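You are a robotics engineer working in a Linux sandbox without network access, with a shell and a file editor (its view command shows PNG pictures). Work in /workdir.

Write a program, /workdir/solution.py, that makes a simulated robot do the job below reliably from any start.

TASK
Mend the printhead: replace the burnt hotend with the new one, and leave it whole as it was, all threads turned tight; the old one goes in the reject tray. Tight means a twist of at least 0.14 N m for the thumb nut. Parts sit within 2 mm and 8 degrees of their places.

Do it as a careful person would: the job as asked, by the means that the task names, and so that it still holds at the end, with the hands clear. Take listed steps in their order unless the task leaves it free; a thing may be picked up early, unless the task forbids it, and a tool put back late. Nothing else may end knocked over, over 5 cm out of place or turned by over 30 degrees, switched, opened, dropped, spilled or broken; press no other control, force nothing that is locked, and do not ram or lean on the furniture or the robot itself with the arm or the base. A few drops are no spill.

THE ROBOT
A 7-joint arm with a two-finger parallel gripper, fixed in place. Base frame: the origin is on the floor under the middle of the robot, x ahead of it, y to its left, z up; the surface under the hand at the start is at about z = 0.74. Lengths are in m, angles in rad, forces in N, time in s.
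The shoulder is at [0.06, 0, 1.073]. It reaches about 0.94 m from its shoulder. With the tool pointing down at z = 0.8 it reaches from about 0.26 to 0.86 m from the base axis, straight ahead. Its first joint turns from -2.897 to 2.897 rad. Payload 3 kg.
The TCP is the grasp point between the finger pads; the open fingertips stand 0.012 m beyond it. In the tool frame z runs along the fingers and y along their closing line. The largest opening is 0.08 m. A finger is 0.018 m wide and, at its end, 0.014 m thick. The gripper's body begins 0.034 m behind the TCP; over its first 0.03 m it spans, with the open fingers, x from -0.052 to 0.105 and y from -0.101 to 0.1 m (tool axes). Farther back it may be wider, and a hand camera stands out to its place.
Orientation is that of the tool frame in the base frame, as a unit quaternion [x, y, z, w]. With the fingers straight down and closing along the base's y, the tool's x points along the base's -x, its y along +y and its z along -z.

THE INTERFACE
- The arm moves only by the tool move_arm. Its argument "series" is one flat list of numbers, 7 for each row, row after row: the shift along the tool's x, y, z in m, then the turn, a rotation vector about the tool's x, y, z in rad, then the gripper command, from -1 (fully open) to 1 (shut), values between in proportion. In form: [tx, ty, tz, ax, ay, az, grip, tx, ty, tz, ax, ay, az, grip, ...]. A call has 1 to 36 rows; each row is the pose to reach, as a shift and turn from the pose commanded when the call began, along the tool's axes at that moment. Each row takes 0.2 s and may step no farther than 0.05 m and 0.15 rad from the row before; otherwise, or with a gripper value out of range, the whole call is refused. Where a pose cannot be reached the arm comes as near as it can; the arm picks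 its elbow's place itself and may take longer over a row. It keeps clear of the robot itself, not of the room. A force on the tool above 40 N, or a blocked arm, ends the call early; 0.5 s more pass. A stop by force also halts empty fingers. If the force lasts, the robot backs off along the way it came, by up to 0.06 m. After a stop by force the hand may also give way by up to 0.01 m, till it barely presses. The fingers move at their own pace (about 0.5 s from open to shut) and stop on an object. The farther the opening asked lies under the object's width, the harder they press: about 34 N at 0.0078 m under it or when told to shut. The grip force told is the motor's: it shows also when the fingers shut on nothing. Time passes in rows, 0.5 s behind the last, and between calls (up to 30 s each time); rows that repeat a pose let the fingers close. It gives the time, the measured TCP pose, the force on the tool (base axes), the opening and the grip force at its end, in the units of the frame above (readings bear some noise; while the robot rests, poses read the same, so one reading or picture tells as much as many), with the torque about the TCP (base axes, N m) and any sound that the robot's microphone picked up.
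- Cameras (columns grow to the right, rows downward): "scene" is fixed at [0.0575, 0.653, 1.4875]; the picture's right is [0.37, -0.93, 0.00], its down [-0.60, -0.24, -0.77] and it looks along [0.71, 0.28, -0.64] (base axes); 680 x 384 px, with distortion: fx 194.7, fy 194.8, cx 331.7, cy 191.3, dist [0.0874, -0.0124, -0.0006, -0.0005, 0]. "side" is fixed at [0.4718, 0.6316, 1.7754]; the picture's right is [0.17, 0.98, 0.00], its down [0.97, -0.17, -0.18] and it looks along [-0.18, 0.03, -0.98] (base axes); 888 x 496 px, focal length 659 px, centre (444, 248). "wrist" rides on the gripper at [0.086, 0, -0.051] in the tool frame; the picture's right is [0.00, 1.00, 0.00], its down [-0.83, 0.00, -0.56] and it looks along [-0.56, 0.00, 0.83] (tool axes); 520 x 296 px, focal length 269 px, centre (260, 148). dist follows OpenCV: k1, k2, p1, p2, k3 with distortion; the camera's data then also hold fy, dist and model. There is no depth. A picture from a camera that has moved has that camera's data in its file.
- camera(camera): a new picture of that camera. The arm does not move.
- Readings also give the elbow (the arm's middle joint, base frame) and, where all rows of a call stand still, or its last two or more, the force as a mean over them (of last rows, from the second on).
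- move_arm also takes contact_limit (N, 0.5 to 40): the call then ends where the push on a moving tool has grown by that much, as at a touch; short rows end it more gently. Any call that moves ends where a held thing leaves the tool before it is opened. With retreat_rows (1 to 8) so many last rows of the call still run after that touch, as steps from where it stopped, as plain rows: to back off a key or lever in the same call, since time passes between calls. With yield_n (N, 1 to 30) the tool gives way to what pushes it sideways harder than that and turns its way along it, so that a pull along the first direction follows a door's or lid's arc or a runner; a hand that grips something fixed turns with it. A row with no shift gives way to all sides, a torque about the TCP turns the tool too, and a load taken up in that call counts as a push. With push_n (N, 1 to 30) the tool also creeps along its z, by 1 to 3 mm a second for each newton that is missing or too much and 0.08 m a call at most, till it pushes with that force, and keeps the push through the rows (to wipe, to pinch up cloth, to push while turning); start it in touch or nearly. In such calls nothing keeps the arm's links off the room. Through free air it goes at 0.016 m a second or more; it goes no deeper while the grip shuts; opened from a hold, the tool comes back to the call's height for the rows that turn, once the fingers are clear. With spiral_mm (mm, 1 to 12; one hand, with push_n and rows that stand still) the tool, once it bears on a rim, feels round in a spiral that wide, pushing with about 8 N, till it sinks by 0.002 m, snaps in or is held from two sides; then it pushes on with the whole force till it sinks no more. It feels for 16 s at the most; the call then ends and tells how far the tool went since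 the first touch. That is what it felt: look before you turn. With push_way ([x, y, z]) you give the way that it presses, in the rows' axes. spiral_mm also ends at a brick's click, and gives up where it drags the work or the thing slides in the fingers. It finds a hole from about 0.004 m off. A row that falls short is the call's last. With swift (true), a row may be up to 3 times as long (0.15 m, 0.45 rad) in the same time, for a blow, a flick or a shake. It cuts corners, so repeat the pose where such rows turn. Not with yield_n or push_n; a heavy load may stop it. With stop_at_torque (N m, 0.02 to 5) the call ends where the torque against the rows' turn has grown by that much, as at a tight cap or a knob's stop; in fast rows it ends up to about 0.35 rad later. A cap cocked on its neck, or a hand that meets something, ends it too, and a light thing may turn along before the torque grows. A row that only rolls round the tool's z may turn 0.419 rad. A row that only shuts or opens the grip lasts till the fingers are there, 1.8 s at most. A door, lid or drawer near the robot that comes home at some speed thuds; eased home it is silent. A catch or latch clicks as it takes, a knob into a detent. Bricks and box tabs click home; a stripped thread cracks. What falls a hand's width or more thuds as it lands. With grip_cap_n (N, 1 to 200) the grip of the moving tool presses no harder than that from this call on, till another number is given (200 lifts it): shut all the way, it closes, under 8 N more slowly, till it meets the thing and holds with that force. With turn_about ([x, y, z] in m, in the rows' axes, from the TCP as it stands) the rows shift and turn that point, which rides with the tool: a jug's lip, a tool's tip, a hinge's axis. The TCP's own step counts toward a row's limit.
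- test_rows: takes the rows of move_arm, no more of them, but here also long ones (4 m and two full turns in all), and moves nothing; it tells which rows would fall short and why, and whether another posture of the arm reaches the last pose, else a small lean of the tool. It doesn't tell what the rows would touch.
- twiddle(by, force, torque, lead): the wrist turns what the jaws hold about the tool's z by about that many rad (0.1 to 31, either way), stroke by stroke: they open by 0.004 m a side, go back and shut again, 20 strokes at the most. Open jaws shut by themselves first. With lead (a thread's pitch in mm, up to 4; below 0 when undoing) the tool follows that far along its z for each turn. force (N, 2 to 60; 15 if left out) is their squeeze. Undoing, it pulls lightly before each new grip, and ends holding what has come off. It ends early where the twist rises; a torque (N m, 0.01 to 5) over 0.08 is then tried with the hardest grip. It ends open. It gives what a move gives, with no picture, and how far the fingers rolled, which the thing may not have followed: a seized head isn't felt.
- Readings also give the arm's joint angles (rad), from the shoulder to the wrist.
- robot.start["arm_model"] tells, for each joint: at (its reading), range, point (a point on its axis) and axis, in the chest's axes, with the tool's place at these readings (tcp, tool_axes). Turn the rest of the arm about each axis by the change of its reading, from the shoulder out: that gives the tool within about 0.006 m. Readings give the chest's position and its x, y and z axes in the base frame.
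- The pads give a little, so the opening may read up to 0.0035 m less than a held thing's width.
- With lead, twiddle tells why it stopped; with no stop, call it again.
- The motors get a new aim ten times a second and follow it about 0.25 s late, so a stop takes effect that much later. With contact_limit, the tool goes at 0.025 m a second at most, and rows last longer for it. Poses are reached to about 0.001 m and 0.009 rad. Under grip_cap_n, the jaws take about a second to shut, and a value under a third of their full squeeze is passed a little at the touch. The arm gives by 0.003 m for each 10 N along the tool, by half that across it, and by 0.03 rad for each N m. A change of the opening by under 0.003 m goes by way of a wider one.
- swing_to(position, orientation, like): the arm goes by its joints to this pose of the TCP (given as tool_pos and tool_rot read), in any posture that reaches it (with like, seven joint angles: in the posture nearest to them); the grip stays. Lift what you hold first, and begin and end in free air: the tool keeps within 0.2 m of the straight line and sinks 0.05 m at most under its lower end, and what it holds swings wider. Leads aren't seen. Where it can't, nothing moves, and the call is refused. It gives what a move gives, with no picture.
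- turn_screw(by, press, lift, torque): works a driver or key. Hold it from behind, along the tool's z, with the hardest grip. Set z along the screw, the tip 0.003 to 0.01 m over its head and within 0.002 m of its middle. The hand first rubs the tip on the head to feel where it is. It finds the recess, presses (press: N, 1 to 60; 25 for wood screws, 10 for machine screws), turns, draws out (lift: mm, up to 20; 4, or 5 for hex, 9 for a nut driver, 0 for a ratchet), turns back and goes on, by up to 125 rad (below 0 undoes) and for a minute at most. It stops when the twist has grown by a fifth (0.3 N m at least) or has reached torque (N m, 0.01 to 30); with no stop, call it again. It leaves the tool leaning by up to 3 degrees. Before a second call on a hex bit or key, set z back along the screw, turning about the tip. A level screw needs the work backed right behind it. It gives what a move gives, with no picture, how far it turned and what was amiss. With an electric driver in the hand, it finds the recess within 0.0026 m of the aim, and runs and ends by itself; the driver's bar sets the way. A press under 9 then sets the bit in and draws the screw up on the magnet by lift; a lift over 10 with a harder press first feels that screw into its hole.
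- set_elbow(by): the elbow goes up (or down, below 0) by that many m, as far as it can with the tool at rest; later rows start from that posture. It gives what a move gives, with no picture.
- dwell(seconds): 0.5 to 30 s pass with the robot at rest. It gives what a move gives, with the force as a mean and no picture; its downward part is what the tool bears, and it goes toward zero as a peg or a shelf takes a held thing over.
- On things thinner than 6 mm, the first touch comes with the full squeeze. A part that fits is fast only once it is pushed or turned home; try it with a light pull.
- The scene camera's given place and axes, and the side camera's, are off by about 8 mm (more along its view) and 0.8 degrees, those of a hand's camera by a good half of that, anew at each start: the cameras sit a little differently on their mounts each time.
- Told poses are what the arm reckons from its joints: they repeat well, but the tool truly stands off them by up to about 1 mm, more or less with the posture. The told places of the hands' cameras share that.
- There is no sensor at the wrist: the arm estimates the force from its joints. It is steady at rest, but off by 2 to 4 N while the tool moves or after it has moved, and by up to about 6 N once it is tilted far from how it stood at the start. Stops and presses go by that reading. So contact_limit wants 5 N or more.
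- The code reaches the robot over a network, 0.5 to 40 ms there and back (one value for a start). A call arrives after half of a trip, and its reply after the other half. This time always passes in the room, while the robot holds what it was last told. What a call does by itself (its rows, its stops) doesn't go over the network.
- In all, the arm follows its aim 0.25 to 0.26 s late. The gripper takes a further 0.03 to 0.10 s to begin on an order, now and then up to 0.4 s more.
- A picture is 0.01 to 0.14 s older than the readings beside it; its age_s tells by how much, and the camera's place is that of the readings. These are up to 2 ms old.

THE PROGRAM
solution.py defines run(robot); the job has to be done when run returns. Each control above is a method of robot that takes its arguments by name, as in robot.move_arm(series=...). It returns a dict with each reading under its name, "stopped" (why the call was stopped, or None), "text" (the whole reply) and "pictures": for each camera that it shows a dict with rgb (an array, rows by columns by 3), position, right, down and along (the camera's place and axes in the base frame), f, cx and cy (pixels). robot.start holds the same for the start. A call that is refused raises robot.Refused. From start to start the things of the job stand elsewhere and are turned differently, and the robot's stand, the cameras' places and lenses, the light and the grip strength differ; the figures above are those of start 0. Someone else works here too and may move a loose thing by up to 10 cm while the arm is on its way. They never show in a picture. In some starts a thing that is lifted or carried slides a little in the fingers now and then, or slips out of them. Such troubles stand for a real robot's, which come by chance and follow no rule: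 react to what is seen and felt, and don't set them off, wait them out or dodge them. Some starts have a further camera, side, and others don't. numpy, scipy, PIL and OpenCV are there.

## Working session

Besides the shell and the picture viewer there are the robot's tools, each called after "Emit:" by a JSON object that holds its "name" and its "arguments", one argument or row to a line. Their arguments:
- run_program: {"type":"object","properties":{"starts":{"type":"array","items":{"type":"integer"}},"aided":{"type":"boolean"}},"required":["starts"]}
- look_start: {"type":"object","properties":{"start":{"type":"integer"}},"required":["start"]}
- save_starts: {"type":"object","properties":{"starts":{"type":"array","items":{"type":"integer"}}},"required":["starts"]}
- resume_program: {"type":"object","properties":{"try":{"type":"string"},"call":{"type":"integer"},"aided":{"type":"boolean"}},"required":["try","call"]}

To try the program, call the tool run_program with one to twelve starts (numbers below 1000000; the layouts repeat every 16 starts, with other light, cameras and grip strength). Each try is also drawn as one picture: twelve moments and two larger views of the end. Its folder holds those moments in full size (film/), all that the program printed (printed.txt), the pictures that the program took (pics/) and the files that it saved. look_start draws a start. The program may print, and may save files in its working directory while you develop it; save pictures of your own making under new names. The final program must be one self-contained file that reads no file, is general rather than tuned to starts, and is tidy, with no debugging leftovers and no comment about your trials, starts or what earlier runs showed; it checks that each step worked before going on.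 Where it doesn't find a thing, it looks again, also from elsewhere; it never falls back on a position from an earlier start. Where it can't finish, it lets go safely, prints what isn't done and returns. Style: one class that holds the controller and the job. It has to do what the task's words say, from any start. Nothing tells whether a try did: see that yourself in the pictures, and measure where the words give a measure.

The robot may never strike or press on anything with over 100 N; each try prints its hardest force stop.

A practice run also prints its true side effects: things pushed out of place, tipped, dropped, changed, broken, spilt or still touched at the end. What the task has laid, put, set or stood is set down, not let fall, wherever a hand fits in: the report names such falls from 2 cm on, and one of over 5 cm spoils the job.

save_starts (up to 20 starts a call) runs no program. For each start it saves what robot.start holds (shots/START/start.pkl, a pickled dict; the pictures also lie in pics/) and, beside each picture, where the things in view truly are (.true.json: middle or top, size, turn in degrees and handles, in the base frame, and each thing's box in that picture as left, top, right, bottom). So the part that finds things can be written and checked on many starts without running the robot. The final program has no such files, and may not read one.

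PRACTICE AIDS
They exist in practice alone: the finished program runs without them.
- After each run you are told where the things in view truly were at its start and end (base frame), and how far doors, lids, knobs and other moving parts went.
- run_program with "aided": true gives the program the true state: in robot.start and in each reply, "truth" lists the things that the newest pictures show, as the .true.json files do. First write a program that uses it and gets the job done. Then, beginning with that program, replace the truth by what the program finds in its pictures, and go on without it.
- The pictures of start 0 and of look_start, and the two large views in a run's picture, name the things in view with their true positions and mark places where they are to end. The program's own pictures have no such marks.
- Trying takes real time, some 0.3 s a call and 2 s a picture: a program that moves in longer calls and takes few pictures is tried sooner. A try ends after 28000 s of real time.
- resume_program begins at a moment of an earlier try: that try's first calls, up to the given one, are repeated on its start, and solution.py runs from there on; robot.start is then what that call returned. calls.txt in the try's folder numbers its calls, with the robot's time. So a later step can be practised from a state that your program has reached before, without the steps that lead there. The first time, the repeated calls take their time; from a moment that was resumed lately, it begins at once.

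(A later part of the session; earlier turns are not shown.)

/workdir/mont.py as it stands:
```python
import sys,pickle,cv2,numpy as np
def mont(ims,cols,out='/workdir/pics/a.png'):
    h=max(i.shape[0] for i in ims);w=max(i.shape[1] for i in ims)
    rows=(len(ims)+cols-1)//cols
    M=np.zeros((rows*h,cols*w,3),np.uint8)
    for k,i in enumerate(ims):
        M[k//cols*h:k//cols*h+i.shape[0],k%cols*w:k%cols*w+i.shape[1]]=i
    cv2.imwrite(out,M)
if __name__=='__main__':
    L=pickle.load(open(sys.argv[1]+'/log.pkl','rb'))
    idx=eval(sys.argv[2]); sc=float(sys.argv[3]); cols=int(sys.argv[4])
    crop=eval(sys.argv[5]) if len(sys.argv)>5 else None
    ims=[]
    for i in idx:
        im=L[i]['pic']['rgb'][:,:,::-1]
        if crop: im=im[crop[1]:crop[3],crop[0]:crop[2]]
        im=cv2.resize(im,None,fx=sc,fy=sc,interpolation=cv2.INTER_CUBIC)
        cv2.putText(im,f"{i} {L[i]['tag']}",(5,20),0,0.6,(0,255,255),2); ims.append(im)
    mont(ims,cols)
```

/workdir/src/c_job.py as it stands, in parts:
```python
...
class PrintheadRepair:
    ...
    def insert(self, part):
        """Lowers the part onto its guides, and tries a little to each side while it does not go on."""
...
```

```bash
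cd /workdir; cat src/a_vision.py
```

```text
"""Mends the printhead: takes it apart, swaps the burnt hotend for the new one and builds it up again.

Things are found by fitting solid models to the wrist camera's pictures. Grasps, views and
places are chosen against a height map of the bench. Poses are 4 x 4 matrices in the base frame.
"""
from itertools import product
from types import SimpleNamespace as Record

import cv2
import numpy as np
from scipy import ndimage
from scipy.optimize import least_squares
from scipy.spatial.transform import Rotation

MM = 0.001
DEG = np.pi / 180
OTHER, WOOD, TEAL, RED, ORANGE, BLACK, STEEL = range(7)


# ---------------------------------------------------------------- poses

def pose(position=(0, 0, 0), turn=(0, 0, 0)):
    matrix = np.eye(4)
    matrix[:3, :3] = cv2.Rodrigues(np.asarray(turn, float))[0]
    matrix[:3, 3] = position
    return matrix


def inverse(matrix):
    result = np.eye(4)
    result[:3, :3] = matrix[:3, :3].T
    result[:3, 3] = -matrix[:3, :3].T @ matrix[:3, 3]
    return result


def apply(matrix, points):
    return np.asarray(points, float) @ matrix[:3, :3].T + matrix[:3, 3]


def shifted(matrix, shift):
    return pose(shift) @ matrix


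def nudged(matrix, step):
    """The pose moved in its own axes by three shifts in mm and three turns in degrees."""
    return matrix @ pose(np.multiply(step[:3], MM), np.multiply(step[3:], DEG))


def unit(vectors):
    return vectors / (np.linalg.norm(vectors, axis=-1, keepdims=True) + 1e-12)


def heading(matrix):
    return np.arctan2(matrix[1, 0] - matrix[0, 1], matrix[0, 0] + matrix[1, 1])


def distance(first, second):
    return np.linalg.norm(first[:3, 3] - second[:3, 3])


def angle_between(first, second):
    return np.arccos(np.clip((np.trace(first[:3, :3].T @ second[:3, :3]) - 1) / 2, -1, 1))


# ---------------------------------------------------------------- solid models, sizes in mm

def prism(outline, low, high, colour, axis=2, rims=(True, True), creases=True, flare=0.0):
    """A convex solid. Each edge is a row of: its two ends, and the normals of its two faces."""
    outline = np.asarray(outline, float)
    count = len(outline)
    bottom = np.c_[outline, np.full(count, low)] * MM
    top = np.c_[outline, np.full(count, high)] * MM
    bottom[outline[:, 1] > 0, 1] += flare * MM
    side = unit(np.cross(np.roll(bottom, -1, 0) - bottom, top - bottom))
    up = np.tile([0, 0, 1.0], (count, 1))
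    edges = [np.stack([bottom, top, side, np.roll(side, 1, 0)], 1)]
    for wanted, rim, normal in zip(rims, (bottom, top), (-up, up)):
        if wanted:
            edges.append(np.stack([rim, np.roll(rim, -1, 0), side, normal], 1))
    edges = np.concatenate(edges)
    order = np.roll([0, 1, 2], axis + 1)
    return Record(corners=np.r_[bottom, top][:, order], colour=colour, edges=edges[:, :, order],
                  sharp=(np.arange(len(edges)) >= count) | creases,
                  normals=np.r_[side, -up[:1], up[:1]][:, order],
                  levels=np.r_[(side * bottom).sum(1), -low * MM, high * MM])


def box(x, y, z, colour, **options):
    (x0, x1), (y0, y1) = sorted(x), sorted(y)
    return prism([(x0, y0), (x1, y0), (x1, y1), (x0, y1)], *z, colour, **options)


def cut_box(half_x, half_y, cut, z, colour, **options):
    x, y = half_x, half_y
    outline = [(cut - x, -y), (x - cut, -y), (x, cut - y), (x, y - cut),
               (x - cut, y), (cut - x, y), (-x, y - cut), (-x, cut - y)]
    return prism(outline, *z, colour, **options)


def rod(centre, radius, span, colour, sides=16, **options):
    angles = np.arange(sides) * 2 * np.pi / sides
    outline = np.add(centre, radius * np.c_[np.cos(angles), np.sin(angles)])
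    return prism(outline, *span, colour, creases=False, **options)


def moved(solid, matrix):
    edges = solid.edges @ matrix[:3, :3].T
    edges[:, :2] += matrix[:3, 3]
    normals = solid.normals @ matrix[:3, :3].T
    return Record(corners=apply(matrix, solid.corners), colour=solid.colour, edges=edges, sharp=solid.sharp,
                  normals=normals, levels=solid.levels + normals @ matrix[:3, 3])


def build(solids, spacing=1.5):
    """A model made of solids, with points sampled along its edges."""
    edges = np.concatenate([solid.edges for solid in solids])
    along = edges[:, 1] - edges[:, 0]
    length = np.linalg.norm(along, axis=1)
    counts = np.where(length < 0.3 * MM, 0, np.maximum(1, np.round(length / (spacing * MM)))).astype(int)
    index = np.repeat(np.arange(len(edges)), counts)
    share = np.concatenate([(np.arange(count) + 0.5) / max(count, 1) for count in counts])
    corners = np.concatenate([solid.corners for solid in solids])
    return Record(solids=solids, points=edges[index, 0] + along[index] * share[:, None],
                  tangents=unit(along)[index], faces=edges[index, 2:],
                  sharp=np.concatenate([solid.sharp for solid in solids])[index],
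                  corners=corners, middle=(corners.min(0) + corners.max(0)) / 2,
                  normals=np.concatenate([solid.normals for solid in solids]),
                  levels=np.concatenate([solid.levels for solid in solids]),
                  starts=np.cumsum([0] + [len(solid.levels) for solid in solids[:-1]]))


TOP = dict(rims=(False, True))
SIDES = (1, -1)
STUDS = [(35, -23), (-35, 23)]
FAN_PINS = list(product((16, -16), repeat=2))

NEST = build(
    [box((-52, 52), (-53, 47), (0, 19), STEEL, **TOP), box((-74, 74), (-13, 8), (0, 4.5), STEEL, **TOP),
     box((-44, 44), (-40, 38), (19, 22), BLACK), box((-10.2, 10.2), (-24.8, -16.3), (22, 27.6), BLACK),
     box((-6.2, 6.2), (18.6, 23.4), (22, 29.6), BLACK)]
    + [rod(stud, 6.5, (22, 42), BLACK, **TOP) for stud in STUDS]
    + [rod(stud, 2.5, (42, 57), OTHER, 12, **TOP) for stud in STUDS]
    + [rod((x, y - 7), 3.1, (22, 47.3), BLACK, 12, **TOP) for x, y in FAN_PINS]
    + [rod((x, y - 7), 1.5, (47.3, 54), BLACK, 8, **TOP) for x, y in FAN_PINS]
    + [box((9 * s, 22 * s), (15.2, 26.8), (22, 36.8), BLACK) for s in SIDES]
    + [rod((16 * s, 21), 1.9, (36.8, 47.4), BLACK, 8, **TOP) for s in SIDES]
    + [box((10.7 * s, 12.6 * s), (-20, -15.3), (22, 33), BLACK) for s in SIDES]
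    + [box((6.2 * s, 9 * s), (18.6, 23.4), (22, 36), BLACK) for s in SIDES])
NUT = build([rod((0, 0), 6.5, (0, 17.5), ORANGE), rod((0, 0), 10.7, (17.5, 28.5), BLACK, 24),
             rod((0, 0), 2.7, (28.4, 28.5), OTHER, 12, **TOP)], 1.0)
COWL = build(
    [cut_box(26.4, 36.9, 6.5, (0, 19), TEAL)] + [rod(stud, 7.4, (0, 4.4), TEAL) for stud in STUDS]
    + [box((-17, 17), (6.2 * k - 1.5, 6.2 * k + 1.5), (18.9, 19), OTHER, **TOP) for k in range(-4, 5)])
FAN = build(
    [cut_box(19.8, 19.8, 1.5, (0, 10), BLACK, creases=False), rod((0, 0), 7.7, (9.9, 10), OTHER, 24, **TOP),
     rod((0, 0), 18, (9.9, 10), OTHER, 32, **TOP)]
    + [rod(pin, 1.9, (9.9, 10), OTHER, 8, **TOP) for pin in FAN_PINS], 1.0)
CLAMP = build(
    [box((-9, 9), (-5.9, 5.9), (5.5, 13), ORANGE, creases=False)]
    + [box((9 * s, 21.9 * s), (-5.9, 5.9), (0, 13), ORANGE) for s in SIDES]
    + [rod((16 * s, 0), 2.7, (0, 13), OTHER, 12) for s in SIDES], 1.0)
NEW_HOTEND = build(
    [box((-10, 10), (-25.8, -15), (-7.8, 7.8), STEEL), rod((0, 0), 1.5, (-32, -29), ORANGE, 8, axis=1)]
    + [rod((0, 0), radius, span, colour, 24, axis=1) for radius, span, colour in (
        (3.7, (-29, -25.8), ORANGE), (11, (-12, 13), RED), (8, (13, 18.2), RED), (6, (18.2, 24.1), RED),
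        (8, (24.1, 28.2), RED), (4, (28.2, 30.2), BLACK))], 1.0)
BURNT_HOTEND = build([Record(**{**vars(solid), "colour": BLACK}) for solid in NEW_HOTEND.solids], 1.0)
TRAY = build(
    [box((-57, 57), (-39.5, 39.5), (0, 4), RED, rims=(False, False), creases=False)]
    + [box((57 * s, 60 * s), (-39.5, 39.5), (3, 25), RED, creases=False, **TOP) for s in SIDES]
    + [box((-57, 57), (39.5 * s, 42.5 * s), (3, 25), RED, creases=False, **TOP) for s in SIDES], 3.0)
BOARD = build(
    [box((-58, 58), (-48, 48), (0, 10), WOOD)]
    + [box((11 * s, 47 * s), (-13, -9), (10, 14), WOOD) for s in SIDES]
    + [box((x0 * s, x1 * s), (27.5, 31.5), (10, top), WOOD)
       for s in SIDES for x0, x1, top in ((11, 22, 24), (22, 36, 18), (36, 47, 24))], 2.5)
FINGER = build([box((-9, 9), (0, 14), (-34, 11.5), OTHER, flare=18), box((-11, 11), (0, 40), (-40, -12), OTHER)])


# ---------------------------------------------------------------- pictures

def classify(image):
    """Labels each pixel by its colour, taken relative to the wood of the bench."""
    logs = np.log(image + 4)
    redness, blueness, light = logs[..., 0] - logs[..., 1], logs[..., 2] - logs[..., 1], logs.mean(2)
    woody = (redness > 0.08) & (redness < 0.4) & (blueness < -0.15) & (blueness > -0.55) & (light > 3.9)
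    if woody.any():
        redness = redness - np.median(redness[woody]) + 0.19
        blueness = blueness - np.median(blueness[woody]) - 0.30
        light = light - np.median(light[woody])
    rules = [(TEAL, (redness < -0.17) & (blueness > -0.3)),
             (ORANGE, ((redness > 0.45) & (blueness < -0.5)) | (blueness < -0.65)),
             (RED, (redness > 0.5) | ((redness > 0.33) & (blueness > -0.12))),
             (WOOD, (redness > 0.07) & (blueness < -0.14) & (light > -0.95)),
             (BLACK, light < -0.55)]
    return np.select([rule for _, rule in rules], [label for label, _ in rules], STEEL).astype(np.uint8)


def edge_maps(image):
    """How near each pixel is to an edge, for four directions of the edge's normal."""
    light = cv2.GaussianBlur(np.log(image + 20), (0, 0), 0.7)
    across, down = (cv2.Sobel(light, cv2.CV_32F, *order) / 8 for order in ((1, 0), (0, 1)))
    maps = []
    for angle in np.arange(4) * np.pi / 4:
        cos, sin = float(np.cos(angle)), float(np.sin(angle))
        strength = np.abs(cos * across + sin * down).mean(2) - np.abs(cos * down - sin * across).mean(2)
        maps.append(cv2.GaussianBlur(np.clip(strength / 0.03 - 0.3, 0, 1), (0, 0), 1.0))
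    return np.array(maps)


def direction_bins(normals):
    return np.round(np.arctan2(normals[:, 1], normals[:, 0]) / (np.pi / 4)).astype(int) % 4


def make_view(picture, correction, fingers=()):
    told = pose(picture["position"])
    told[:3, :3] = Rotation.from_matrix(np.c_[picture["right"], picture["down"], picture["along"]]).as_matrix()
    image = cv2.GaussianBlur(picture["rgb"].astype(np.float32), (0, 0), 0.6)
    return Record(told=told, pose=told @ correction, focal=picture["f"], image=image, fingers=list(fingers),
                  centre=np.array([picture["cx"], picture["cy"]]) - 0.5, labels=classify(image),
                  edges=edge_maps(image))


def corrected(view, correction):
    return Record(**{**vars(view), "pose": view.told @ correction})


def project(view, points):
    local = (points - view.pose[:3, 3]) @ view.pose[:3, :3]
    return view.centre + view.focal * local[..., :2] / np.maximum(local[..., 2:], 0.005)


def ray(view, pixel):
    return unit(view.pose[:3, :3] @ np.r_[(pixel - view.centre) / view.focal, 1])


def at_height(view, pixel, height):
    direction = ray(view, pixel)
    return view.pose[:3, 3] + direction * (height - view.pose[2, 3]) / min(direction[2], -0.05)


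def in_picture(view, pixels, border=0):
    size = np.array(view.labels.shape[::-1])
    return ((pixels >= border) & (pixels <= size - 1 - border)).all(-1)


def hidden(model, placed, points, eye):
    """Which of the points the model hides from the eye."""
    back = inverse(placed)
    points = apply(back, points)
    gap = model.levels - 0.15 * MM - points @ model.normals.T
    rate = unit(apply(back, eye) - points) @ model.normals.T
    rate[np.abs(rate) < 1e-9] = 1e-9
    crossing = gap / rate
    enter = np.maximum.reduceat(np.where(rate < 0, crossing, 0), model.starts, axis=1)
    leave = np.minimum.reduceat(np.where(rate > 0, crossing, 9), model.starts, axis=1)
    return (leave > np.maximum(enter, 0)).any(1)


def visible_edges(view, model, placed, others=()):
    """The model's edge points that show in the view, with their pixels and the edges' normals there."""
    eye = view.pose[:3, 3]
    towards = unit(apply(inverse(placed), eye) - model.points)
    first, second = (model.faces * towards[:, None]).sum(2).T
    points = apply(placed, model.points)
    pixels = project(view, points)
    shown = (first * second < 0) | (model.sharp & (np.minimum(first, second) > 0.15))
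    index = np.flatnonzero(shown & in_picture(view, pixels, 3))
    for other in [(model, placed), *others]:
        index = index[~hidden(*other, points[index], eye)]
    ahead = project(view, apply(placed, model.points[index] + 0.1 * MM * model.tangents[index]))
    return model.points[index], pixels[index], unit(ahead - pixels[index])[:, ::-1] * [1, -1]


def match_edges(view, model, placed, others, reach):
    """Looks across each visible edge, up to reach pixels far, for the edge in the picture."""
    points, pixels, normals = visible_edges(view, model, placed, [*others, *view.fingers])
    if not len(points):
        return Record(points=points, pixels=pixels, normals=normals, weights=np.zeros(0))
    steps = np.arange(-reach - 1.5, reach + 1.6, 0.5)
    profile = 0
    for side in (-1, 0, 1):
        grid = (pixels + side * normals[:, ::-1] * [1, -1])[:, None] + normals[:, None] * steps[:, None]
        profile = profile + cv2.remap(view.image, grid.astype(np.float32), None, cv2.INTER_LINEAR,
                                      borderMode=cv2.BORDER_REPLICATE) / 3
    slope = np.linalg.norm(profile[:, 2:] - profile[:, :-2], axis=2)
    contrast = slope / (profile[:, 1:-1].mean(2) + 25)
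    peak = (slope[:, 1:-1] >= slope[:, 2:]) & (slope[:, 1:-1] > slope[:, :-2])
    merit = peak * np.minimum(contrast[:, 1:-1], 0.35) * np.exp(-0.5 * (steps[2:-2] / (0.75 * reach)) ** 2)
    rows, best, found = np.arange(len(points)), merit.argmax(1) + 1, merit.max(1) > 0
    before, middle, after = (slope[rows, best + k] for k in (-1, 0, 1))
    offset = steps[best + 1] + found * 0.25 * (before - after) / np.minimum(before - 2 * middle + after, -1e-6)
    return Record(points=points, pixels=pixels + normals * offset[:, None], normals=normals,
                  weights=found * np.clip((contrast[rows, best] - 0.05) / 0.15, 0, 1))


def adjust(scene, doubt, reaches):
    """Fits unknowns to the pictures' edges; scene(unknowns) lists (view, model, pose, things in the way).

    doubt is the spread expected of each unknown. Returns the unknowns and the share of edges found.
    """
    doubt = np.asarray(doubt, float)
    state = np.zeros(len(doubt))

    def misses(scaled):
        return np.concatenate([
            ((project(view, apply(placed, edges.points)) - edges.pixels) * edges.normals).sum(1)
            for (view, _, placed, _), edges in zip(scene(scaled * doubt), found)])

    for reach in reaches:
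        found = [match_edges(*link, reach) for link in scene(state * doubt)]
        weights = np.concatenate([edges.weights for edges in found])
        if len(weights) < 12:
            return state * doubt, 0.0
        for _ in range(2):
            miss = misses(state)
            slopes = np.stack([misses(state + step) - miss for step in 1e-3 * np.eye(len(state))], 1) / 1e-3
            trust = weights / (1 + (miss / max(0.4, reach / 4)) ** 2)
            state = state - np.linalg.solve(slopes.T @ (slopes * trust[:, None]) + np.eye(len(state)),
                                            slopes.T @ (trust * miss) + state)
    return state * doubt, float(np.mean(np.minimum(2 * weights, 1) * (np.abs(misses(state)) < 1)))


def refine(views, model, placed, doubt, others=(), reaches=(4, 3, 2, 1.5), axes=None):
    """The pose that fits the views best, and the share of edges found.

    doubt holds three shifts in mm and three turns in degrees, along the base's axes or the given ones.
    """
    axes = pose(apply(placed, model.middle)) if axes is None else axes

    def trial(step):
        return nudged(axes, step) @ inverse(axes) @ placed

    step, support = adjust(lambda step: [(view, model, trial(step), others) for view in views], doubt, reaches)
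    return trial(step), support


def slid(view, model, placed, others, play):
    """The pose moved across the view, by up to play pixels, to where most of its edges are met."""
    _, pixels, normals = visible_edges(view, model, placed, [*others, *view.fingers])
    shifts = np.array(list(product(range(-play, play + 1), repeat=2)))
    cells = np.round(pixels).astype(int)[:, None] + shifts + play
    edges = np.pad(view.edges, ((0, 0), (play, play), (play, play)))
    met = edges[direction_bins(normals)[:, None], cells[..., 1], cells[..., 0]].sum(0)
    best = shifts[np.argmax(met - 0.02 * np.linalg.norm(shifts, axis=1))]
    middle = apply(placed, model.middle)
    return shifted(placed, at_height(view, project(view, middle) + best, middle[2]) - middle)


def best_fit(view, model, starts, doubt, others=(), play=6):
    """Refines each of several starting poses in one view, and returns the best with its support."""
    fits = [refine([view], model, slid(view, model, start, others, play), doubt, others) for start in starts]
    return max(fits, key=lambda fit: fit[1])


def paint(view, model, placed, canvas, origin=0, label=None):
    """Draws the model's colours, or one label for all of it, on the canvas."""
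    solids = [(apply(placed, solid.corners), label or solid.colour) for solid in model.solids]
    solids.sort(key=lambda solid: solid[0][:, 2].max())
    for corners, colour in solids:
        if colour != OTHER and ((corners - view.pose[:3, 3]) @ view.pose[:3, 2]).min() > 0.005:
            hull = cv2.convexHull(np.round((project(view, corners) - origin) * 8).astype(np.int32))
            cv2.fillConvexPoly(canvas, hull, int(colour), shift=3)
    return canvas


def silhouettes(view, things, grow=0):
    canvas = np.zeros_like(view.labels)
    for thing in things:
        paint(view, *thing, canvas, label=1)
    return cv2.dilate(canvas, np.ones((2 * grow + 1,) * 2, np.uint8)) > 0


def unexplained(view, others):
    """The view's labels without the fingers, and without what the other things account for."""
    labels = np.where(silhouettes(view, view.fingers, 5), OTHER, view.labels).astype(np.uint8)
    for other in others:
        expected = paint(view, *other, np.zeros_like(labels))
        for colour in set(np.unique(expected)) - {OTHER, WOOD}:
            near = cv2.dilate((expected == colour).astype(np.uint8), np.ones((7, 7), np.uint8)) > 0
            labels[near & (labels == colour)] = OTHER
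    return labels


def template(view, model, placed, colour, origin, size):
    """What the model would show: for each colour, the pixels that should and should not have it."""
    drawn = paint(view, model, placed, np.zeros((size, size), np.uint8), origin)
    inside = (drawn > 0).astype(np.uint8)
    ring = cv2.dilate(inside, np.ones((9, 9), np.uint8)) - cv2.dilate(inside, np.ones((3, 3), np.uint8))
    layers = {label: (drawn == label).astype(np.float32) for label in set(np.unique(drawn)) - {OTHER}}
    layers[colour] = layers.get(colour, 0) - ring.astype(np.float32)
    layers[WOOD] = -inside.astype(np.float32)
    return layers, max(int(inside.sum()), 1)


def edge_template(view, model, placed, origin, size):
    _, pixels, normals = visible_edges(view, model, placed)
    cells = np.clip(np.round(pixels - origin).astype(int), 0, size - 1)
    layers = np.zeros((4, size, size), np.float32)
    layers[direction_bins(normals), cells[:, 1], cells[:, 0]] = 1
    return dict(enumerate(layers)), max(len(cells), 1)


def colour_maps(labels):
    maps = {label: (labels == label).astype(np.float32) for label in range(WOOD, STEEL + 1)}
    maps[BLACK] += 0.5 * maps[STEEL]
    return maps


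def likeness(view, maps, thing, placed, anchor, play):
    """How well the thing's template matches the maps at best, and at which pixel near the anchor."""
    reach = np.abs(project(view, apply(placed, thing.model.corners)) - anchor).max()
    half = int(min(reach, 250)) + 6
    size = 2 * half + 1
    if thing.colour == WOOD:
        layers, area = edge_template(view, thing.model, placed, anchor - half, size)
    else:
        layers, area = template(view, thing.model, placed, thing.colour, anchor - half, size)
    window = np.array([[1, 0, half + play - anchor[0]], [0, 1, half + play - anchor[1]]], float)
    scores = sum(cv2.matchTemplate(cv2.warpAffine(maps[key], window, (size + 2 * play,) * 2, flags=cv2.INTER_NEAREST),
                                   layer, cv2.TM_CCORR) for key, layer in layers.items())
    _, score, _, corner = cv2.minMaxLoc(scores)
    return score / area, anchor + corner - play


def agreement(view, thing, placed, others):
    """How well the view's colours bear out that the thing stands at this pose, from -1 to 1."""
    anchor = np.round(project(view, apply(placed, thing.model.middle))).astype(int)
    return likeness(view, colour_maps(unexplained(view, others)), thing, placed, anchor, 1)[0]


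def search(view, thing, rests, others=(), near=None, within=np.inf):
    """Poses at which the thing may stand in the view, each with its score, the likeliest first.

    rests lists the poses to try, apart from the place on the bench. Coloured things are
    told by their colours, and things of wood by their edges.
    """
    labels = unexplained(view, others)
    if thing.colour == WOOD:
        maps = view.edges * cv2.erode((labels == WOOD).astype(np.uint8), np.ones((7, 7), np.uint8))
        evidence = maps.sum(0)
    else:
        maps = colour_maps(labels)
        evidence = (labels == thing.colour).astype(np.float32)
    core = np.concatenate([solid.corners for solid in thing.model.solids if solid.colour == thing.colour])
    middle = (core.min(0) + core.max(0)) / 2
    height = apply(rests[0], middle)[2]
    scale = view.focal / np.linalg.norm(at_height(view, view.centre, height) - view.pose[:3, 3])
    spread = 0.35 * scale * np.linalg.norm(core - middle, axis=1).max()
    blobs = cv2.GaussianBlur(evidence, (0, 0), spread) - 0.8 * cv2.GaussianBlur(evidence, (0, 0), 2.5 * spread)
    peaks = np.argwhere((blobs == ndimage.maximum_filter(blobs, int(2 * spread) + 3)) & (blobs > 0.01))[:, ::-1]
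    anchors = [pixel for pixel in sorted(peaks, key=lambda pixel: -blobs[pixel[1], pixel[0]])
               if near is None or np.linalg.norm(at_height(view, pixel, height)[:2] - near[:2]) < within]
    results = []
    for anchor, rest in product(anchors[:4], rests):
        centre = apply(rest, middle)
        placed = shifted(rest, at_height(view, anchor, centre[2]) - centre)
        score, pixel = likeness(view, maps, thing, placed, anchor, int(1.6 * spread) + 3)
        results.append((score, shifted(rest, at_height(view, pixel, centre[2]) - centre)))
    return sorted(results, key=lambda result: -result[0])


def recognise(view, thing, rests, others=(), near=None, within=np.inf):
    """The best supported of the likeliest poses, with a merit of up to 2; no pose where nothing fits."""
    best = (0.0, None)
    for score, start in search(view, thing, rests, others, near, within)[:6]:
        placed, support = best_fit(view, thing.model, [start], (5, 5, 1, 1, 1, 6), others, 3)
        if score > 0.2 and support > 0.35 and score + support > best[0]:
            best = (score + support, placed)
    return best


def crossing(views, points):
    """Where the lines of sight to the points, one for each view, come closest to each other."""
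    eyes = [view.pose[:3, 3] for view in views]
    planes = [np.eye(3) - np.outer(*[unit(point - eye)] * 2) for eye, point in zip(eyes, points)]
    weak = 1e-3 * np.eye(3)
    return np.linalg.solve(sum(planes) + weak, sum(p @ eye for p, eye in zip(planes, eyes)) + weak @ points[0])
```

```bash
cd /workdir; cut -c1-230 runs/014_start6/trace.txt | head -330 | tail -270 | grep -v "^ *refine\|^ *agreement" | head -200
```

```text
    measure() = pose([-138.1, -106.3, 10.5] zxy [-93.6, 0.4, 0.5])
> take_off(front thumb nut) call 31
  plan_grasp(front thumb nut) = G(tool([35.0, -23.0, 75.9] yaw 90.0 lean 0.0) w21.4 c0.00 True)
  > pick(front thumb nut, G(tool([35.0, -23.0, 75.9] yaw 90.0 lean 0.0) w21.4 c0.00 True)) call 31
    > unscrew(front thumb nut, G(tool([35.0, -23.0, 75.9] yaw 90.0 lean 0.0) w21.4 c0.00 True)) call 31
      > nut_rise(front thumb nut) call 31
        look([0.7098, -0.0249, 0.8059], 0.13, 0.0005067) = . pic 13
      nut_rise() = -0.0002193
      stroke_range(tool([35.0, -23.0, 75.9] yaw 90.0 lean 0.0)) = (-1.688, 3.162)
      feel(tool([35.0, -23.0, 77.9] yaw -6.8 lean 0.0), 0.0025) = False err [0.57, -0.23, 0.1] 0.35 F [1.5, 1.1, 0.6]
      aim(tool([35.0, -23.0, 75.9] yaw -6.8 lean 0.0), 0.0004) = None err [-0.03, -0.03, -0.1] 0.27 F [1.0, 1.3, 1.5]
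      shut(200) = 0.0207
      shut(20) = 0.0204
      shut(20) = 0.021
      shut(20) = 0.021
      shut(20) = 0.0207
      shut(20) = 0.0207
      shut(20) = 0.021
      shut(20) = 0.021
      feel(tool([35.0, -23.0, 85.2] yaw -88.9 lean 0.0)) = False err [-0.33, -0.23, -0.12] 0.34 F [0.1, 0.4, -0.1]
    inspect(front thumb nut) = . in_hand [0.61, 0.16, 29.21] [1.1, 0.1, 90.0] pic 14
  > set_down(front thumb nut, [120]) call 92
    plan_placing(front thumb nut, [120]) = tool([104.9, -54.6, 29.3] yaw 120.0 lean 0.0)
    inspect(front thumb nut) = . in_hand [0.63, -0.07, 29.36] [-0.0, 0.1, 90.0] pic 15
    feel(tool([104.9, -54.6, 35.4] yaw 120.0 lean 0.0), 0.0025) = False err [-0.09, -0.42, 0.52] 0.12 F [1.0, 0.5, 0.4]
    feel(tool([104.9, -54.6, 25.4] yaw 120.0 lean 0.0)) = True err [0.11, -0.42, 4.72] 0.12 F [0.9, 1.2, -0.5]
> take_off(rear thumb nut) call 99
  plan_grasp(rear thumb nut) = G(tool([-35.0, 23.0, 75.9] yaw 90.0 lean 0.0) w21.4 c0.00 True)
  > pick(rear thumb nut, G(tool([-35.0, 23.0, 75.9] yaw 90.0 lean 0.0) w21.4 c0.00 True)) call 99
    > unscrew(rear thumb nut, G(tool([-35.0, 23.0, 75.9] yaw 90.0 lean 0.0) w21.4 c0.00 True)) call 99
      > nut_rise(rear thumb nut) call 99
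        look([0.7558, 0.0451, 0.8059], 0.13, 0.0005067) = . pic 16
      nut_rise() = 4.088e-05
      stroke_range(tool([-35.0, 23.0, 75.9] yaw 90.0 lean 0.0)) = (-1.585, 3.265)
      feel(tool([-35.0, 23.0, 77.9] yaw -0.9 lean 0.0), 0.0025) = False err [-0.51, 0.01, 0.26] 0.13 F [1.5, -0.2, 0.2]
      aim(tool([-35.0, 23.0, 75.9] yaw -0.9 lean 0.0), 0.0004) = None err [-0.01, -0.39, 0.06] 0.31 F [0.3, 0.0, -0.2]
      shut(200) = 0.0207
      shut(20) = 0.0207
      shut(20) = 0.0207
      shut(20) = 0.021
      shut(20) = 0.021
      shut(20) = 0.0207
      shut(20) = 0.0207
      shut(20) = 0.021
      feel(tool([-35.0, 23.0, 85.3] yaw -83.0 lean 0.0)) = False err [-0.11, -0.19, -0.86] 0.26 F [0.1, 2.3, 0.0]
    inspect(rear thumb nut) = . in_hand [0.28, -0.02, 28.88] [1.1, 0.0, 90.0] pic 17
  > set_down(rear thumb nut, [120]) call 161
    plan_placing(rear thumb nut, [120]) = tool([150.0, -10.0, 29.0] yaw 90.0 lean 0.0)
    inspect(rear thumb nut) = . in_hand [-0.31, -0.15, 28.57] [-0.4, 0.0, 90.0] pic 18
    feel(tool([150.0, -10.0, 34.6] yaw 90.0 lean 0.0), 0.0025) = False err [0.5, -0.5, -0.52] 0.41 F [1.5, 0.1, -1.0]
    feel(tool([150.0, -10.0, 24.6] yaw 90.0 lean 0.0)) = True err [0.6, -0.3, 4.78] 0.48 F [1.1, 1.9, 0.2]
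> take_off(cowl) call 169
  plan_grasp(cowl) = G(tool([0.0, 0.0, 60.0] yaw 90.0 lean 0.0) w52.8 c0.00 True)
  > pick(cowl, G(tool([0.0, 0.0, 60.0] yaw 90.0 lean 0.0) w52.8 c0.00 True)) call 169
    > take_hold(cowl, G(tool([0.0, 0.0, 60.0] yaw 90.0 lean 0.0) w52.8 c0.00 True)) call 169
      feel(tool([0.0, 0.0, 66.0] yaw 90.0 lean 0.0), 0.0025) = False err [0.28, -0.61, -0.5] 0.30 F [1.0, 0.6, 0.3]
      aim(tool([0.0, 0.0, 66.0] yaw 90.0 lean 0.0), 0.0005) = None err [0.38, 0.09, 0.3] 0.30 F [1.1, 0.9, 0.7]
      feel(tool([0.0, 0.0, 60.0] yaw 90.0 lean 0.0)) = False err [0.38, 0.19, 0.1] 0.30 F [1.4, 0.3, -0.2]
      shut(20) = 0.0526
    inspect(cowl) = . in_hand [0.01, 0.21, 17.4] [-0.1, 0.0, 90.2] pic 19
  > set_down(cowl, [120]) call 178
    plan_placing(cowl, [120]) = tool([165.2, -130.0, 17.5] yaw 90.0 lean 0.0)
    inspect(cowl) = . in_hand [-0.12, -0.07, 17.88] [0.0, -0.0, 90.1] pic 20
    feel(tool([165.2, -130.0, 23.9] yaw 90.0 lean 0.0), 0.0025) = False err [0.01, -0.12, 0.4] 0.35 F [1.0, 0.1, -1.1]
    feel(tool([165.2, -130.0, 13.9] yaw 90.0 lean 0.0)) = True err [-0.09, 0.18, 4.6] 0.35 F [0.3, 1.2, 0.7]
> take_off(fan) call 185
  plan_grasp(fan) = G(tool([-0.0, -7.0, 62.5] yaw 90.0 lean 0.0) w39.6 c0.00 True)
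  > pick(fan, G(tool([-0.0, -7.0, 62.5] yaw 90.0 lean 0.0) w39.6 c0.00 True)) call 185
    > take_hold(fan, G(tool([-0.0, -7.0, 62.5] yaw 90.0 lean 0.0) w39.6 c0.00 True)) call 185
      feel(tool([-0.0, -7.0, 68.5] yaw 90.0 lean 0.0), 0.0025) = False err [0.28, -0.21, -0.4] 0.48 F [1.7, 0.5, 0.1]
      aim(tool([-0.0, -7.0, 68.5] yaw 90.0 lean 0.0), 0.0005) = None err [0.08, 0.39, 0.0] 0.30 F [-0.1, -0.2, 0.5]
      feel(tool([-0.0, -7.0, 62.5] yaw 90.0 lean 0.0)) = False err [0.18, -0.11, -0.1] 0.30 F [1.5, 0.5, 1.3]
      shut(18) = 0.0389
    inspect(fan) = . in_hand [-0.48, -0.36, 14.57] [-0.4, -0.0, 90.2] pic 21
  > set_down(fan, [120]) call 195
    plan_placing(fan, [120]) = tool([89.6, -190.5, 14.7] yaw 90.0 lean 0.0)
    # move_arm call 196 t 324.4 w 0.0045 ['stopped in row 10: the held thing left the tool; the commanded pose is now the measured one']
  ! set_down: the fan slipped out of the fingers
! take_off: the fan slipped out of the fingers
> take_off(fan) call 197
  > locate(fan) call 197
    look([0.5936, -0.0551, 0.7695], 0.22, 0.0005067) = . pic 22
    recognise(., fan, [48], [9], [0.5936, -0.0551, 0.8052], 0.16) = (1.074, pose([18.3, -43.0, -0.0] zxy [131.0, -0.0, -0.0]))
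    > measure(fan, pose([18.3, -43.0, -0.0] zxy [131.0, -0.0, -0.0]), [9]) call 200
      look([0.6898, -0.0082, 0.7445], 0.16, 0.0005067) = . pic 23
      recognise(., fan, [48], [9], [0.6898, -0.0082, 0.7445], 0.06) = (1.469, tool([41.9, -54.6, 9.6] yaw -1.9 lean 0.3))
      look([0.6898, -0.0082, 0.7445], 0.16, 0.0005067) = . pic 24
      recognise(., fan, [48], [9], [0.6898, -0.0082, 0.7445], 0.06) = (1.305, tool([58.6, -77.9, 11.7] yaw -90.2 lean 2.1))
    measure() = tool([35.6, -71.7, 35.3] yaw -92.3 lean 2.8)
  plan_grasp(fan) = G(tool([35.3, -75.3, 39.9] yaw 87.7 lean 20.0) w39.6 c13.17 False)
  > pick(fan, G(tool([35.3, -75.3, 39.9] yaw 87.7 lean 20.0) w39.6 c13.17 False)) call 204
    > take_hold(fan, G(tool([35.3, -75.3, 39.9] yaw 87.7 lean 20.0) w39.6 c13.17 False)) call 204
        best_fit() = (tool([32.4, -71.9, 35.3] yaw -2.3 lean 2.5), 0.783)
      confirm(fan, .) = True pic 25
      feel(tool([31.8, -77.5, 45.5] yaw 87.8 lean 19.9), 0.0025) = False err [-0.19, 0.14, 0.37] 0.39 F [0.6, -0.4, -0.4]
      aim(tool([31.8, -77.5, 45.5] yaw 87.8 lean 19.9), 0.0005) = None err [-0.29, -0.36, 0.27] 0.23 F [-0.3, 0.3, -0.3]
      feel(tool([32.0, -75.4, 39.9] yaw 87.8 lean 19.9)) = False err [-0.11, -0.3, -0.39] 0.23 F [-0.3, 0.9, -1.6]
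      shut(18) = 0.0389
    inspect(fan) = . in_hand [-1.77, -0.08, 5.25] [158.8, -0.3, -89.4] pic 26
  > set_down(fan, [120]) call 217
    plan_placing(fan, [120]) = tool([-81.8, -207.2, 29.6] yaw -150.0 lean 46.1)
    inspect(fan) = . in_hand [-2.52, -0.02, 5.37] [158.5, -0.3, -89.1] pic 27
    feel(tool([-81.8, -207.2, 36.1] yaw -150.0 lean 46.1), 0.0025) = False err [0.7, -0.28, 0.18] 0.46 F [0.5, 0.8, -1.0]
    feel(tool([-81.8, -207.2, 26.1] yaw -150.0 lean 46.1)) = True err [-0.2, -0.18, 8.58] 0.46 F [-1.4, 1.0, 0.1]
> take_off(clamp) call 224
  plan_grasp(clamp) = G(tool([0.0, 21.0, 60.1] yaw -180.0 lean 0.0) w11.8 c0.00 True)
  > pick(clamp, G(tool([0.0, 21.0, 60.1] yaw -180.0 lean 0.0) w11.8 c0.00 True)) call 224
    > take_hold(clamp, G(tool([0.0, 21.0, 60.1] yaw -180.0 lean 0.0) w11.8 c0.00 True)) call 224
      feel(tool([0.0, 21.0, 66.1] yaw -180.0 lean 0.0), 0.0025) = False err [-0.01, 0.39, -0.4] 0.47 F [0.4, 1.1, 0.0]
      aim(tool([0.0, 21.0, 66.1] yaw -180.0 lean 0.0), 0.0005) = None err [-0.01, -0.11, -0.3] 0.18 F [1.8, 0.7, -0.5]
      feel(tool([0.0, 21.0, 60.1] yaw -180.0 lean 0.0)) = False err [-0.11, -0.01, -0.4] 0.21 F [1.0, 0.2, 0.6]
      shut(18) = 0.0115
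    inspect(clamp) = . in_hand [0.1, 0.19, 22.07] [0.0, 0.2, 180.0] pic 28
  > set_down(clamp, [120]) call 233
    plan_placing(clamp, [120]) = tool([89.9, -189.8, 22.2] yaw 180.0 lean 0.0)
    inspect(clamp) = . in_hand [0.62, 0.01, 21.83] [-0.1, 0.0, 179.9] pic 29
    feel(tool([89.9, -189.8, 27.9] yaw 180.0 lean 0.0), 0.0025) = False err [-0.09, -0.35, 0.55] 0.21 F [1.2, 0.2, 0.8]
    feel(tool([89.9, -189.8, 17.9] yaw 180.0 lean 0.0)) = True err [-0.29, -0.35, 4.75] 0.18 F [0.4, 0.6, 1.0]
> discard(burnt hotend) call 240
  > find_tray() call 240
    look([0.6006, -0.0032, 0.7488], 0.3, 0.0005067) = . pic 30
    recognise(., reject tray, [18], [8], [0.7328, 0.0101, 0.7395], 0.45) = (1.536, pose([18.2, -131.7, -3.3] zxy [-138.6, 0.4, 0.7]))
  plan_grasp(burnt hotend) = G(tool([0.0, -5.0, 45.5] yaw 90.0 lean 0.0) w22.0 c0.00 True)
  > pick(burnt hotend, G(tool([0.0, -5.0, 45.5] yaw 90.0 lean 0.0) w22.0 c0.00 True)) call 243
    > take_hold(burnt hotend, G(tool([0.0, -5.0, 45.5] yaw 90.0 lean 0.0) w22.0 c0.00 True)) call 243
      feel(tool([0.0, -5.0, 51.5] yaw 90.0 lean 0.0), 0.0025) = True err [-1.22, 0.49, 25.0] 0.36 F [-0.1, 0.8, 1.7]
    ! take_hold: the fingers met something on the way in
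  ! pick: the fingers met something on the way in
! discard: the fingers met something on the way in
> discard(burnt hotend) call 247
  > find_tray() call 247
    look([0.601, -0.008, 0.7487], 0.3, 0.0005067) = . pic 31
    recognise(., reject tray, [18], [8], [0.7328, 0.0101, 0.7395], 0.45) = (1.488, pose([17.9, -133.6, -3.1] zxy [-138.9, 0.5, 0.5]))
  plan_grasp(burnt hotend) = G(tool([0.0, -5.0, 45.5] yaw -90.0 lean 0.0) w22.0 c0.00 True)
  > pick(burnt hotend, G(tool([0.0, -5.0, 45.5] yaw -90.0 lean 0.0) w22.0 c0.00 True)) call 249
    > take_hold(burnt hotend, G(tool([0.0, -5.0, 45.5] yaw -90.0 lean 0.0) w22.0 c0.00 True)) call 249
      feel(tool([0.0, -5.0, 51.5] yaw -90.0 lean 0.0), 0.0025) = True err [-1.32, -0.61, 25.0] 0.26 F [0.6, 1.4, 1.3]
    ! take_hold: the fingers met something on the way in
  ! pick: the fingers met something on the way in
! discard: the fingers met something on the way in
> discard(burnt hotend) call 254
  > find_tray() call 254
    look([0.5993, -0.0078, 0.7489], 0.3, 0.0005067) = . pic 32
    recognise(., reject tray, [18], [8], [0.7328, 0.0101, 0.7395], 0.45) = (1.456, pose([17.6, -132.8, -3.0] zxy [-139.4, 0.1, 1.2]))
  plan_grasp(burnt hotend) = G(tool([0.0, -5.0, 45.5] yaw 90.0 lean 0.0) w22.0 c0.00 True)
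  > pick(burnt hotend, G(tool([0.0, -5.0, 45.5] yaw 90.0 lean 0.0) w22.0 c0.00 True)) call 257
    > take_hold(burnt hotend, G(tool([0.0, -5.0, 45.5] yaw 90.0 lean 0.0) w22.0 c0.00 True)) call 257
      feel(tool([0.0, -5.0, 51.5] yaw 90.0 lean 0.0), 0.0025) = False err [-0.42, 0.79, 0.0] 0.35 F [-0.7, 0.7, 0.6]
      aim(tool([0.0, -5.0, 51.5] yaw 90.0 lean 0.0), 0.0005) = None err [-0.12, -0.01, -0.5] 0.30 F [1.2, 0.4, -1.1]
      feel(tool([0.0, -5.0, 45.5] yaw 90.0 lean 0.0)) = False err [0.08, -0.21, -0.4] 0.30 F [1.4, 0.6, 0.5]
      shut(25) = 0.0207
    inspect(burnt hotend) = . in_hand [-5.73, -0.14, 9.36] [0.3, 0.0, 89.9] pic 33
  > set_down(burnt hotend, [1], <bound method PrintheadRepair.check_tray) call 268
    plan_placing(burnt hotend, [1]) = tool([17.4, -137.7, 21.4] yaw 90.0 lean 0.0)
    inspect(burnt hotend) = . in_hand [-5.71, -0.09, 9.54] [0.6, -0.0, 89.8] pic 34
    best_fit() = (pose([15.8, -130.6, -2.5] zxy [-138.9, 0.0, 1.2]), 0.3298)
    feel(tool([17.4, -137.7, 27.7] yaw 90.0 lean 0.0), 0.0025) = False err [0.71, 0.79, -0.35] 0.41 F [1.0, 0.9, 0.0]
    feel(tool([17.4, -137.7, 17.7] yaw 90.0 lean 0.0)) = True err [1.01, 0.69, 6.75] 0.39 F [1.9, 1.1, 0.4]
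    look([0.6016, -0.0085, 0.7544], 0.2, 0.0005067) = . pic 35
      best_fit() = (pose([20.3, -132.2, 15.0] zxy [-0.3, 0.2, 0.1]), 0.8383)
    confirm(burnt hotend, .) = True pic 35
  lies_in_tray(burnt hotend) = True
> fit(new hotend) call 277
  > fetch(new hotend) call 277
    plan_grasp(new hotend) = G(tool([-143.1, -106.1, 20.0] yaw 176.4 lean 0.7) w22.0 c0.00 True)
    > pick(new hotend, G(tool([-143.1, -106.1, 20.0] yaw 176.4 lean 0.7) w22.0 c0.00 True)) call 277
      > take_hold(new hotend, G(tool([-143.1, -106.1, 20.0] yaw 176.4 lean 0.7) w22.0 c0.00 True)) call 277
          best_fit() = (pose([-138.7, -106.5, 10.5] zxy [-93.6, 0.6, 0.5]), 0.8493)
        confirm(new hotend, .) = True pic 36
        feel(tool([-143.9, -106.3, 26.0] yaw 176.4 lean 0.8), 0.0025) = False err [-0.01, 0.19, 0.32] 0.09 F [1.0, 0.3, 0.0]
        aim(tool([-143.9, -106.3, 26.0] yaw 176.4 lean 0.8), 0.0005) = None err [-0.01, 0.19, 0.32] 0.09 F [1.0, 0.3, 0.0]
        feel(tool([-143.8, -106.3, 20.0] yaw 176.4 lean 0.8)) = False err [-0.28, -0.05, 0.62] 0.09 F [0.4, 0.4, 0.2]
        shut(25) = 0.0207
      inspect(new hotend) = . in_hand [5.69, -0.01, 9.35] [-0.7, -0.0, -90.1] pic 37
  > insert(new hotend) call 286
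    inspect(new hotend) = . in_hand [6.39, 0.07, 8.82] [-1.3, -0.0, -89.9] pic 38
    aim(tool([0.1, -6.4, 54.0] yaw -89.9 lean 1.3)) = None err [0.32, -0.53, 0.03] 0.35 F [0.6, 0.2, -0.6]
    feel(tool([0.1, -6.4, 43.0] yaw -89.9 lean 1.3)) = True err [-0.08, -0.73, 5.43] 0.50 F [1.2, -0.2, -0.3]
    inspect(new hotend) = . in_hand [6.57, 0.11, 8.62] [-1.3, -0.0, -90.0] pic 39
    aim(tool([-0.1, -5.9, 53.8] yaw -90.0 lean 1.3)) = None err [-0.1, 0.03, -0.37] 0.36 F [0.8, -0.3, -0.1]
    feel(tool([-0.1, -5.9, 42.8] yaw -90.0 lean 1.3)) = True err [-0.1, 0.03, 2.83] 0.28 F [0.1, 0.1, 2.0]
  > press_home(new hotend) call 303
    > touch_top(new hotend, 0.006) call 303
      feel(tool([0.0, -5.0, 53.7] yaw 90.0 lean 0.0)) = True err [-0.22, 0.69, 5.8] 0.40 F [0.4, 0.7, 1.1]
    touch_top() = -0.0002
    look([0.7319, 0.0101, 0.7755], 0.15, 0.0005067) = . pic 40
      best_fit() = (pose([0.1, 0.1, 36.0] zxy [-0.1, 0.2, -0.1]), 0.8825)
    confirm(new hotend, .) = True pic 40
> fit(clamp) call 312
  > fetch(clamp) call 312
    plan_grasp(clamp) = G(tool([90.2, -190.2, 21.5] yaw 0.2 lean 0.0) w11.8 c0.00 True)
    > pick(clamp, G(tool([90.2, -190.2, 21.5] yaw 0.2 lean 0.0) w11.8 c0.00 True)) call 312
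      > take_hold(clamp, G(tool([90.2, -190.2, 21.5] yaw 0.2 lean 0.0) w11.8 c0.00 True)) call 312
          best_fit() = (pose([89.5, -193.9, 0.8] zxy [0.2, -0.0, -0.0]), 0)
        confirm(clamp, .) = False pic 41
      ! take_hold: the clamp is not where it was
    ! pick: the clamp is not where it was
  ! fetch: the clamp is not where it was
```

```bash
cd /workdir; ls runs/014_start6/pics | grep png | tr '\n' ' '; cat runs/014_start6/pics/041_wrist.json; ls -la runs/013_start6/log.pkl; ls -la runs/014_start6
```

```text
000_scene.png 000_side.png 000_wrist.png 001_scene.png 003_wrist.png 006_wrist.png 008_wrist.png 010_wrist.png 013_wrist.png 015_wrist.png 018_wrist.png 020_wrist.png 023_wrist.png 034_wrist.png 036_wrist.png 039_wrist.png 041_wrist.png 113_wrist.png 116_wrist.png 124_wrist.png 191_wrist.png 195_wrist.png 210_wrist.png 212_wrist.png 229_wrist.png 234_wrist.png 236_wrist.png 238_wrist.png 242_wrist.png 252_wrist.png 255_wrist.png 270_wrist.png 272_wrist.png 280_wrist.png 287_wrist.png 296_wrist.png 307_wrist.png 309_wrist.png 317_wrist.png 320_wrist.png 326_wrist.png 328_wrist.png 336_wrist.png 354_wrist.png 357_wrist.png 360_wrist.png 362_wrist.png 364_wrist.png {"position": [0.6361, -0.0253, 0.913], "right": [-0.0027, 1.0, -0.0009], "down": [0.8232, 0.0028, 0.5677], "along": [0.5677, 0.0008, -0.8232], "f": 268.7, "cx": 260.0, "cy": 148.0, "age_s": 0.11}-rw-r--r-- 1 agent agent 10756597 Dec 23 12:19 runs/013_start6/log.pkl
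total 1528
drwxr-xr-x  4 agent agent    4096 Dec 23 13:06 .
drwxr-xr-x 28 agent agent    4096 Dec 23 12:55 ..
-rw-r--r--  1 agent agent    6525 Jan  1  1970 calls.txt
drwxr-xr-x  2 agent agent    4096 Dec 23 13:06 film
-rw-r--r--  1 agent agent 1421992 Jan  1  1970 film.png
drwxr-xr-x  2 agent agent    4096 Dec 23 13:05 pics
-rw-r--r--  1 agent agent     738 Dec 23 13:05 printed.txt
-rw-r--r--  1 agent agent   76459 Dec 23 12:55 solution.py
-rw-r--r--  1 agent agent   26218 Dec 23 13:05 trace.txt
```

View /workdir/runs/014_start6/film.png

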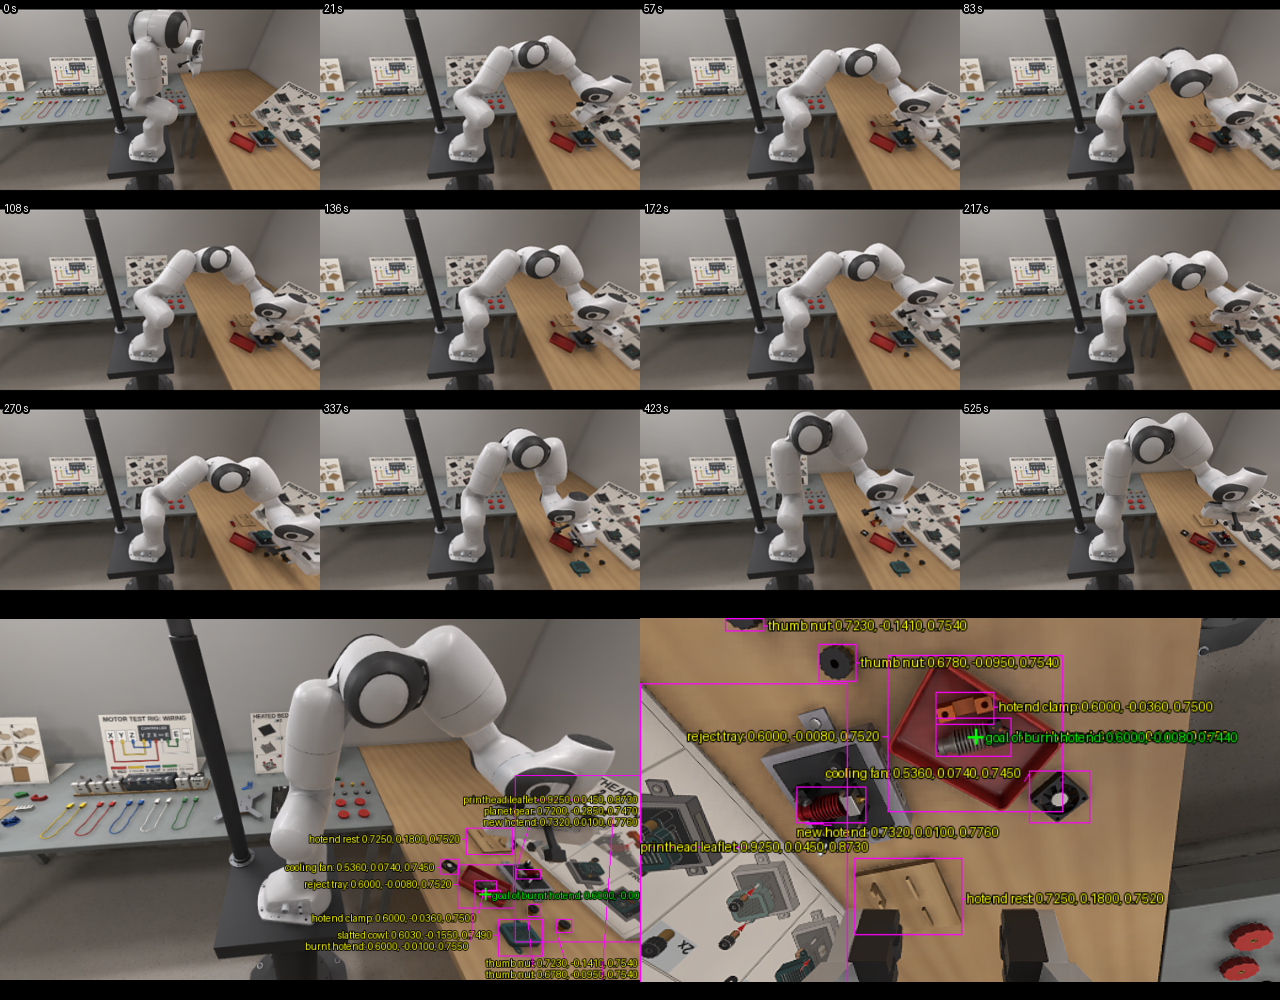

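```bash
cd /workdir; cat > dev/m.py <<'E'
import sys,cv2,glob
sys.path.insert(0,'/workdir')
from mont import mont
d='/workdir/runs/'+sys.argv[1]; idx=eval(sys.argv[2]); sc=float(sys.argv[3]); cols=int(sys.argv[4])
crop=eval(sys.argv[5]) if len(sys.argv)>5 else None
fs=sorted(f for f in glob.glob(d+'/pics/*.png') if '/000_' not in f)
fs.sort(key=lambda f:int(f.split('/')[-1].split('_')[0]))
ims=[]
for i in idx:
    im=cv2.imread(fs[i])
    if crop: im=im[crop[1]:crop[3],crop[0]:crop[2]]
    im=cv2.resize(im,None,fx=sc,fy=sc,interpolation=cv2.INTER_CUBIC)
    cv2.putText(im,str(i),(5,20),0,0.6,(0,255,255),2); ims.append(im)
mont(ims,cols)
E
python3 dev/m.py 014_start6 "[22,23,24,25,29,30,32,34,35,36,41,42]" 1 3
```

```text
(no output)
```

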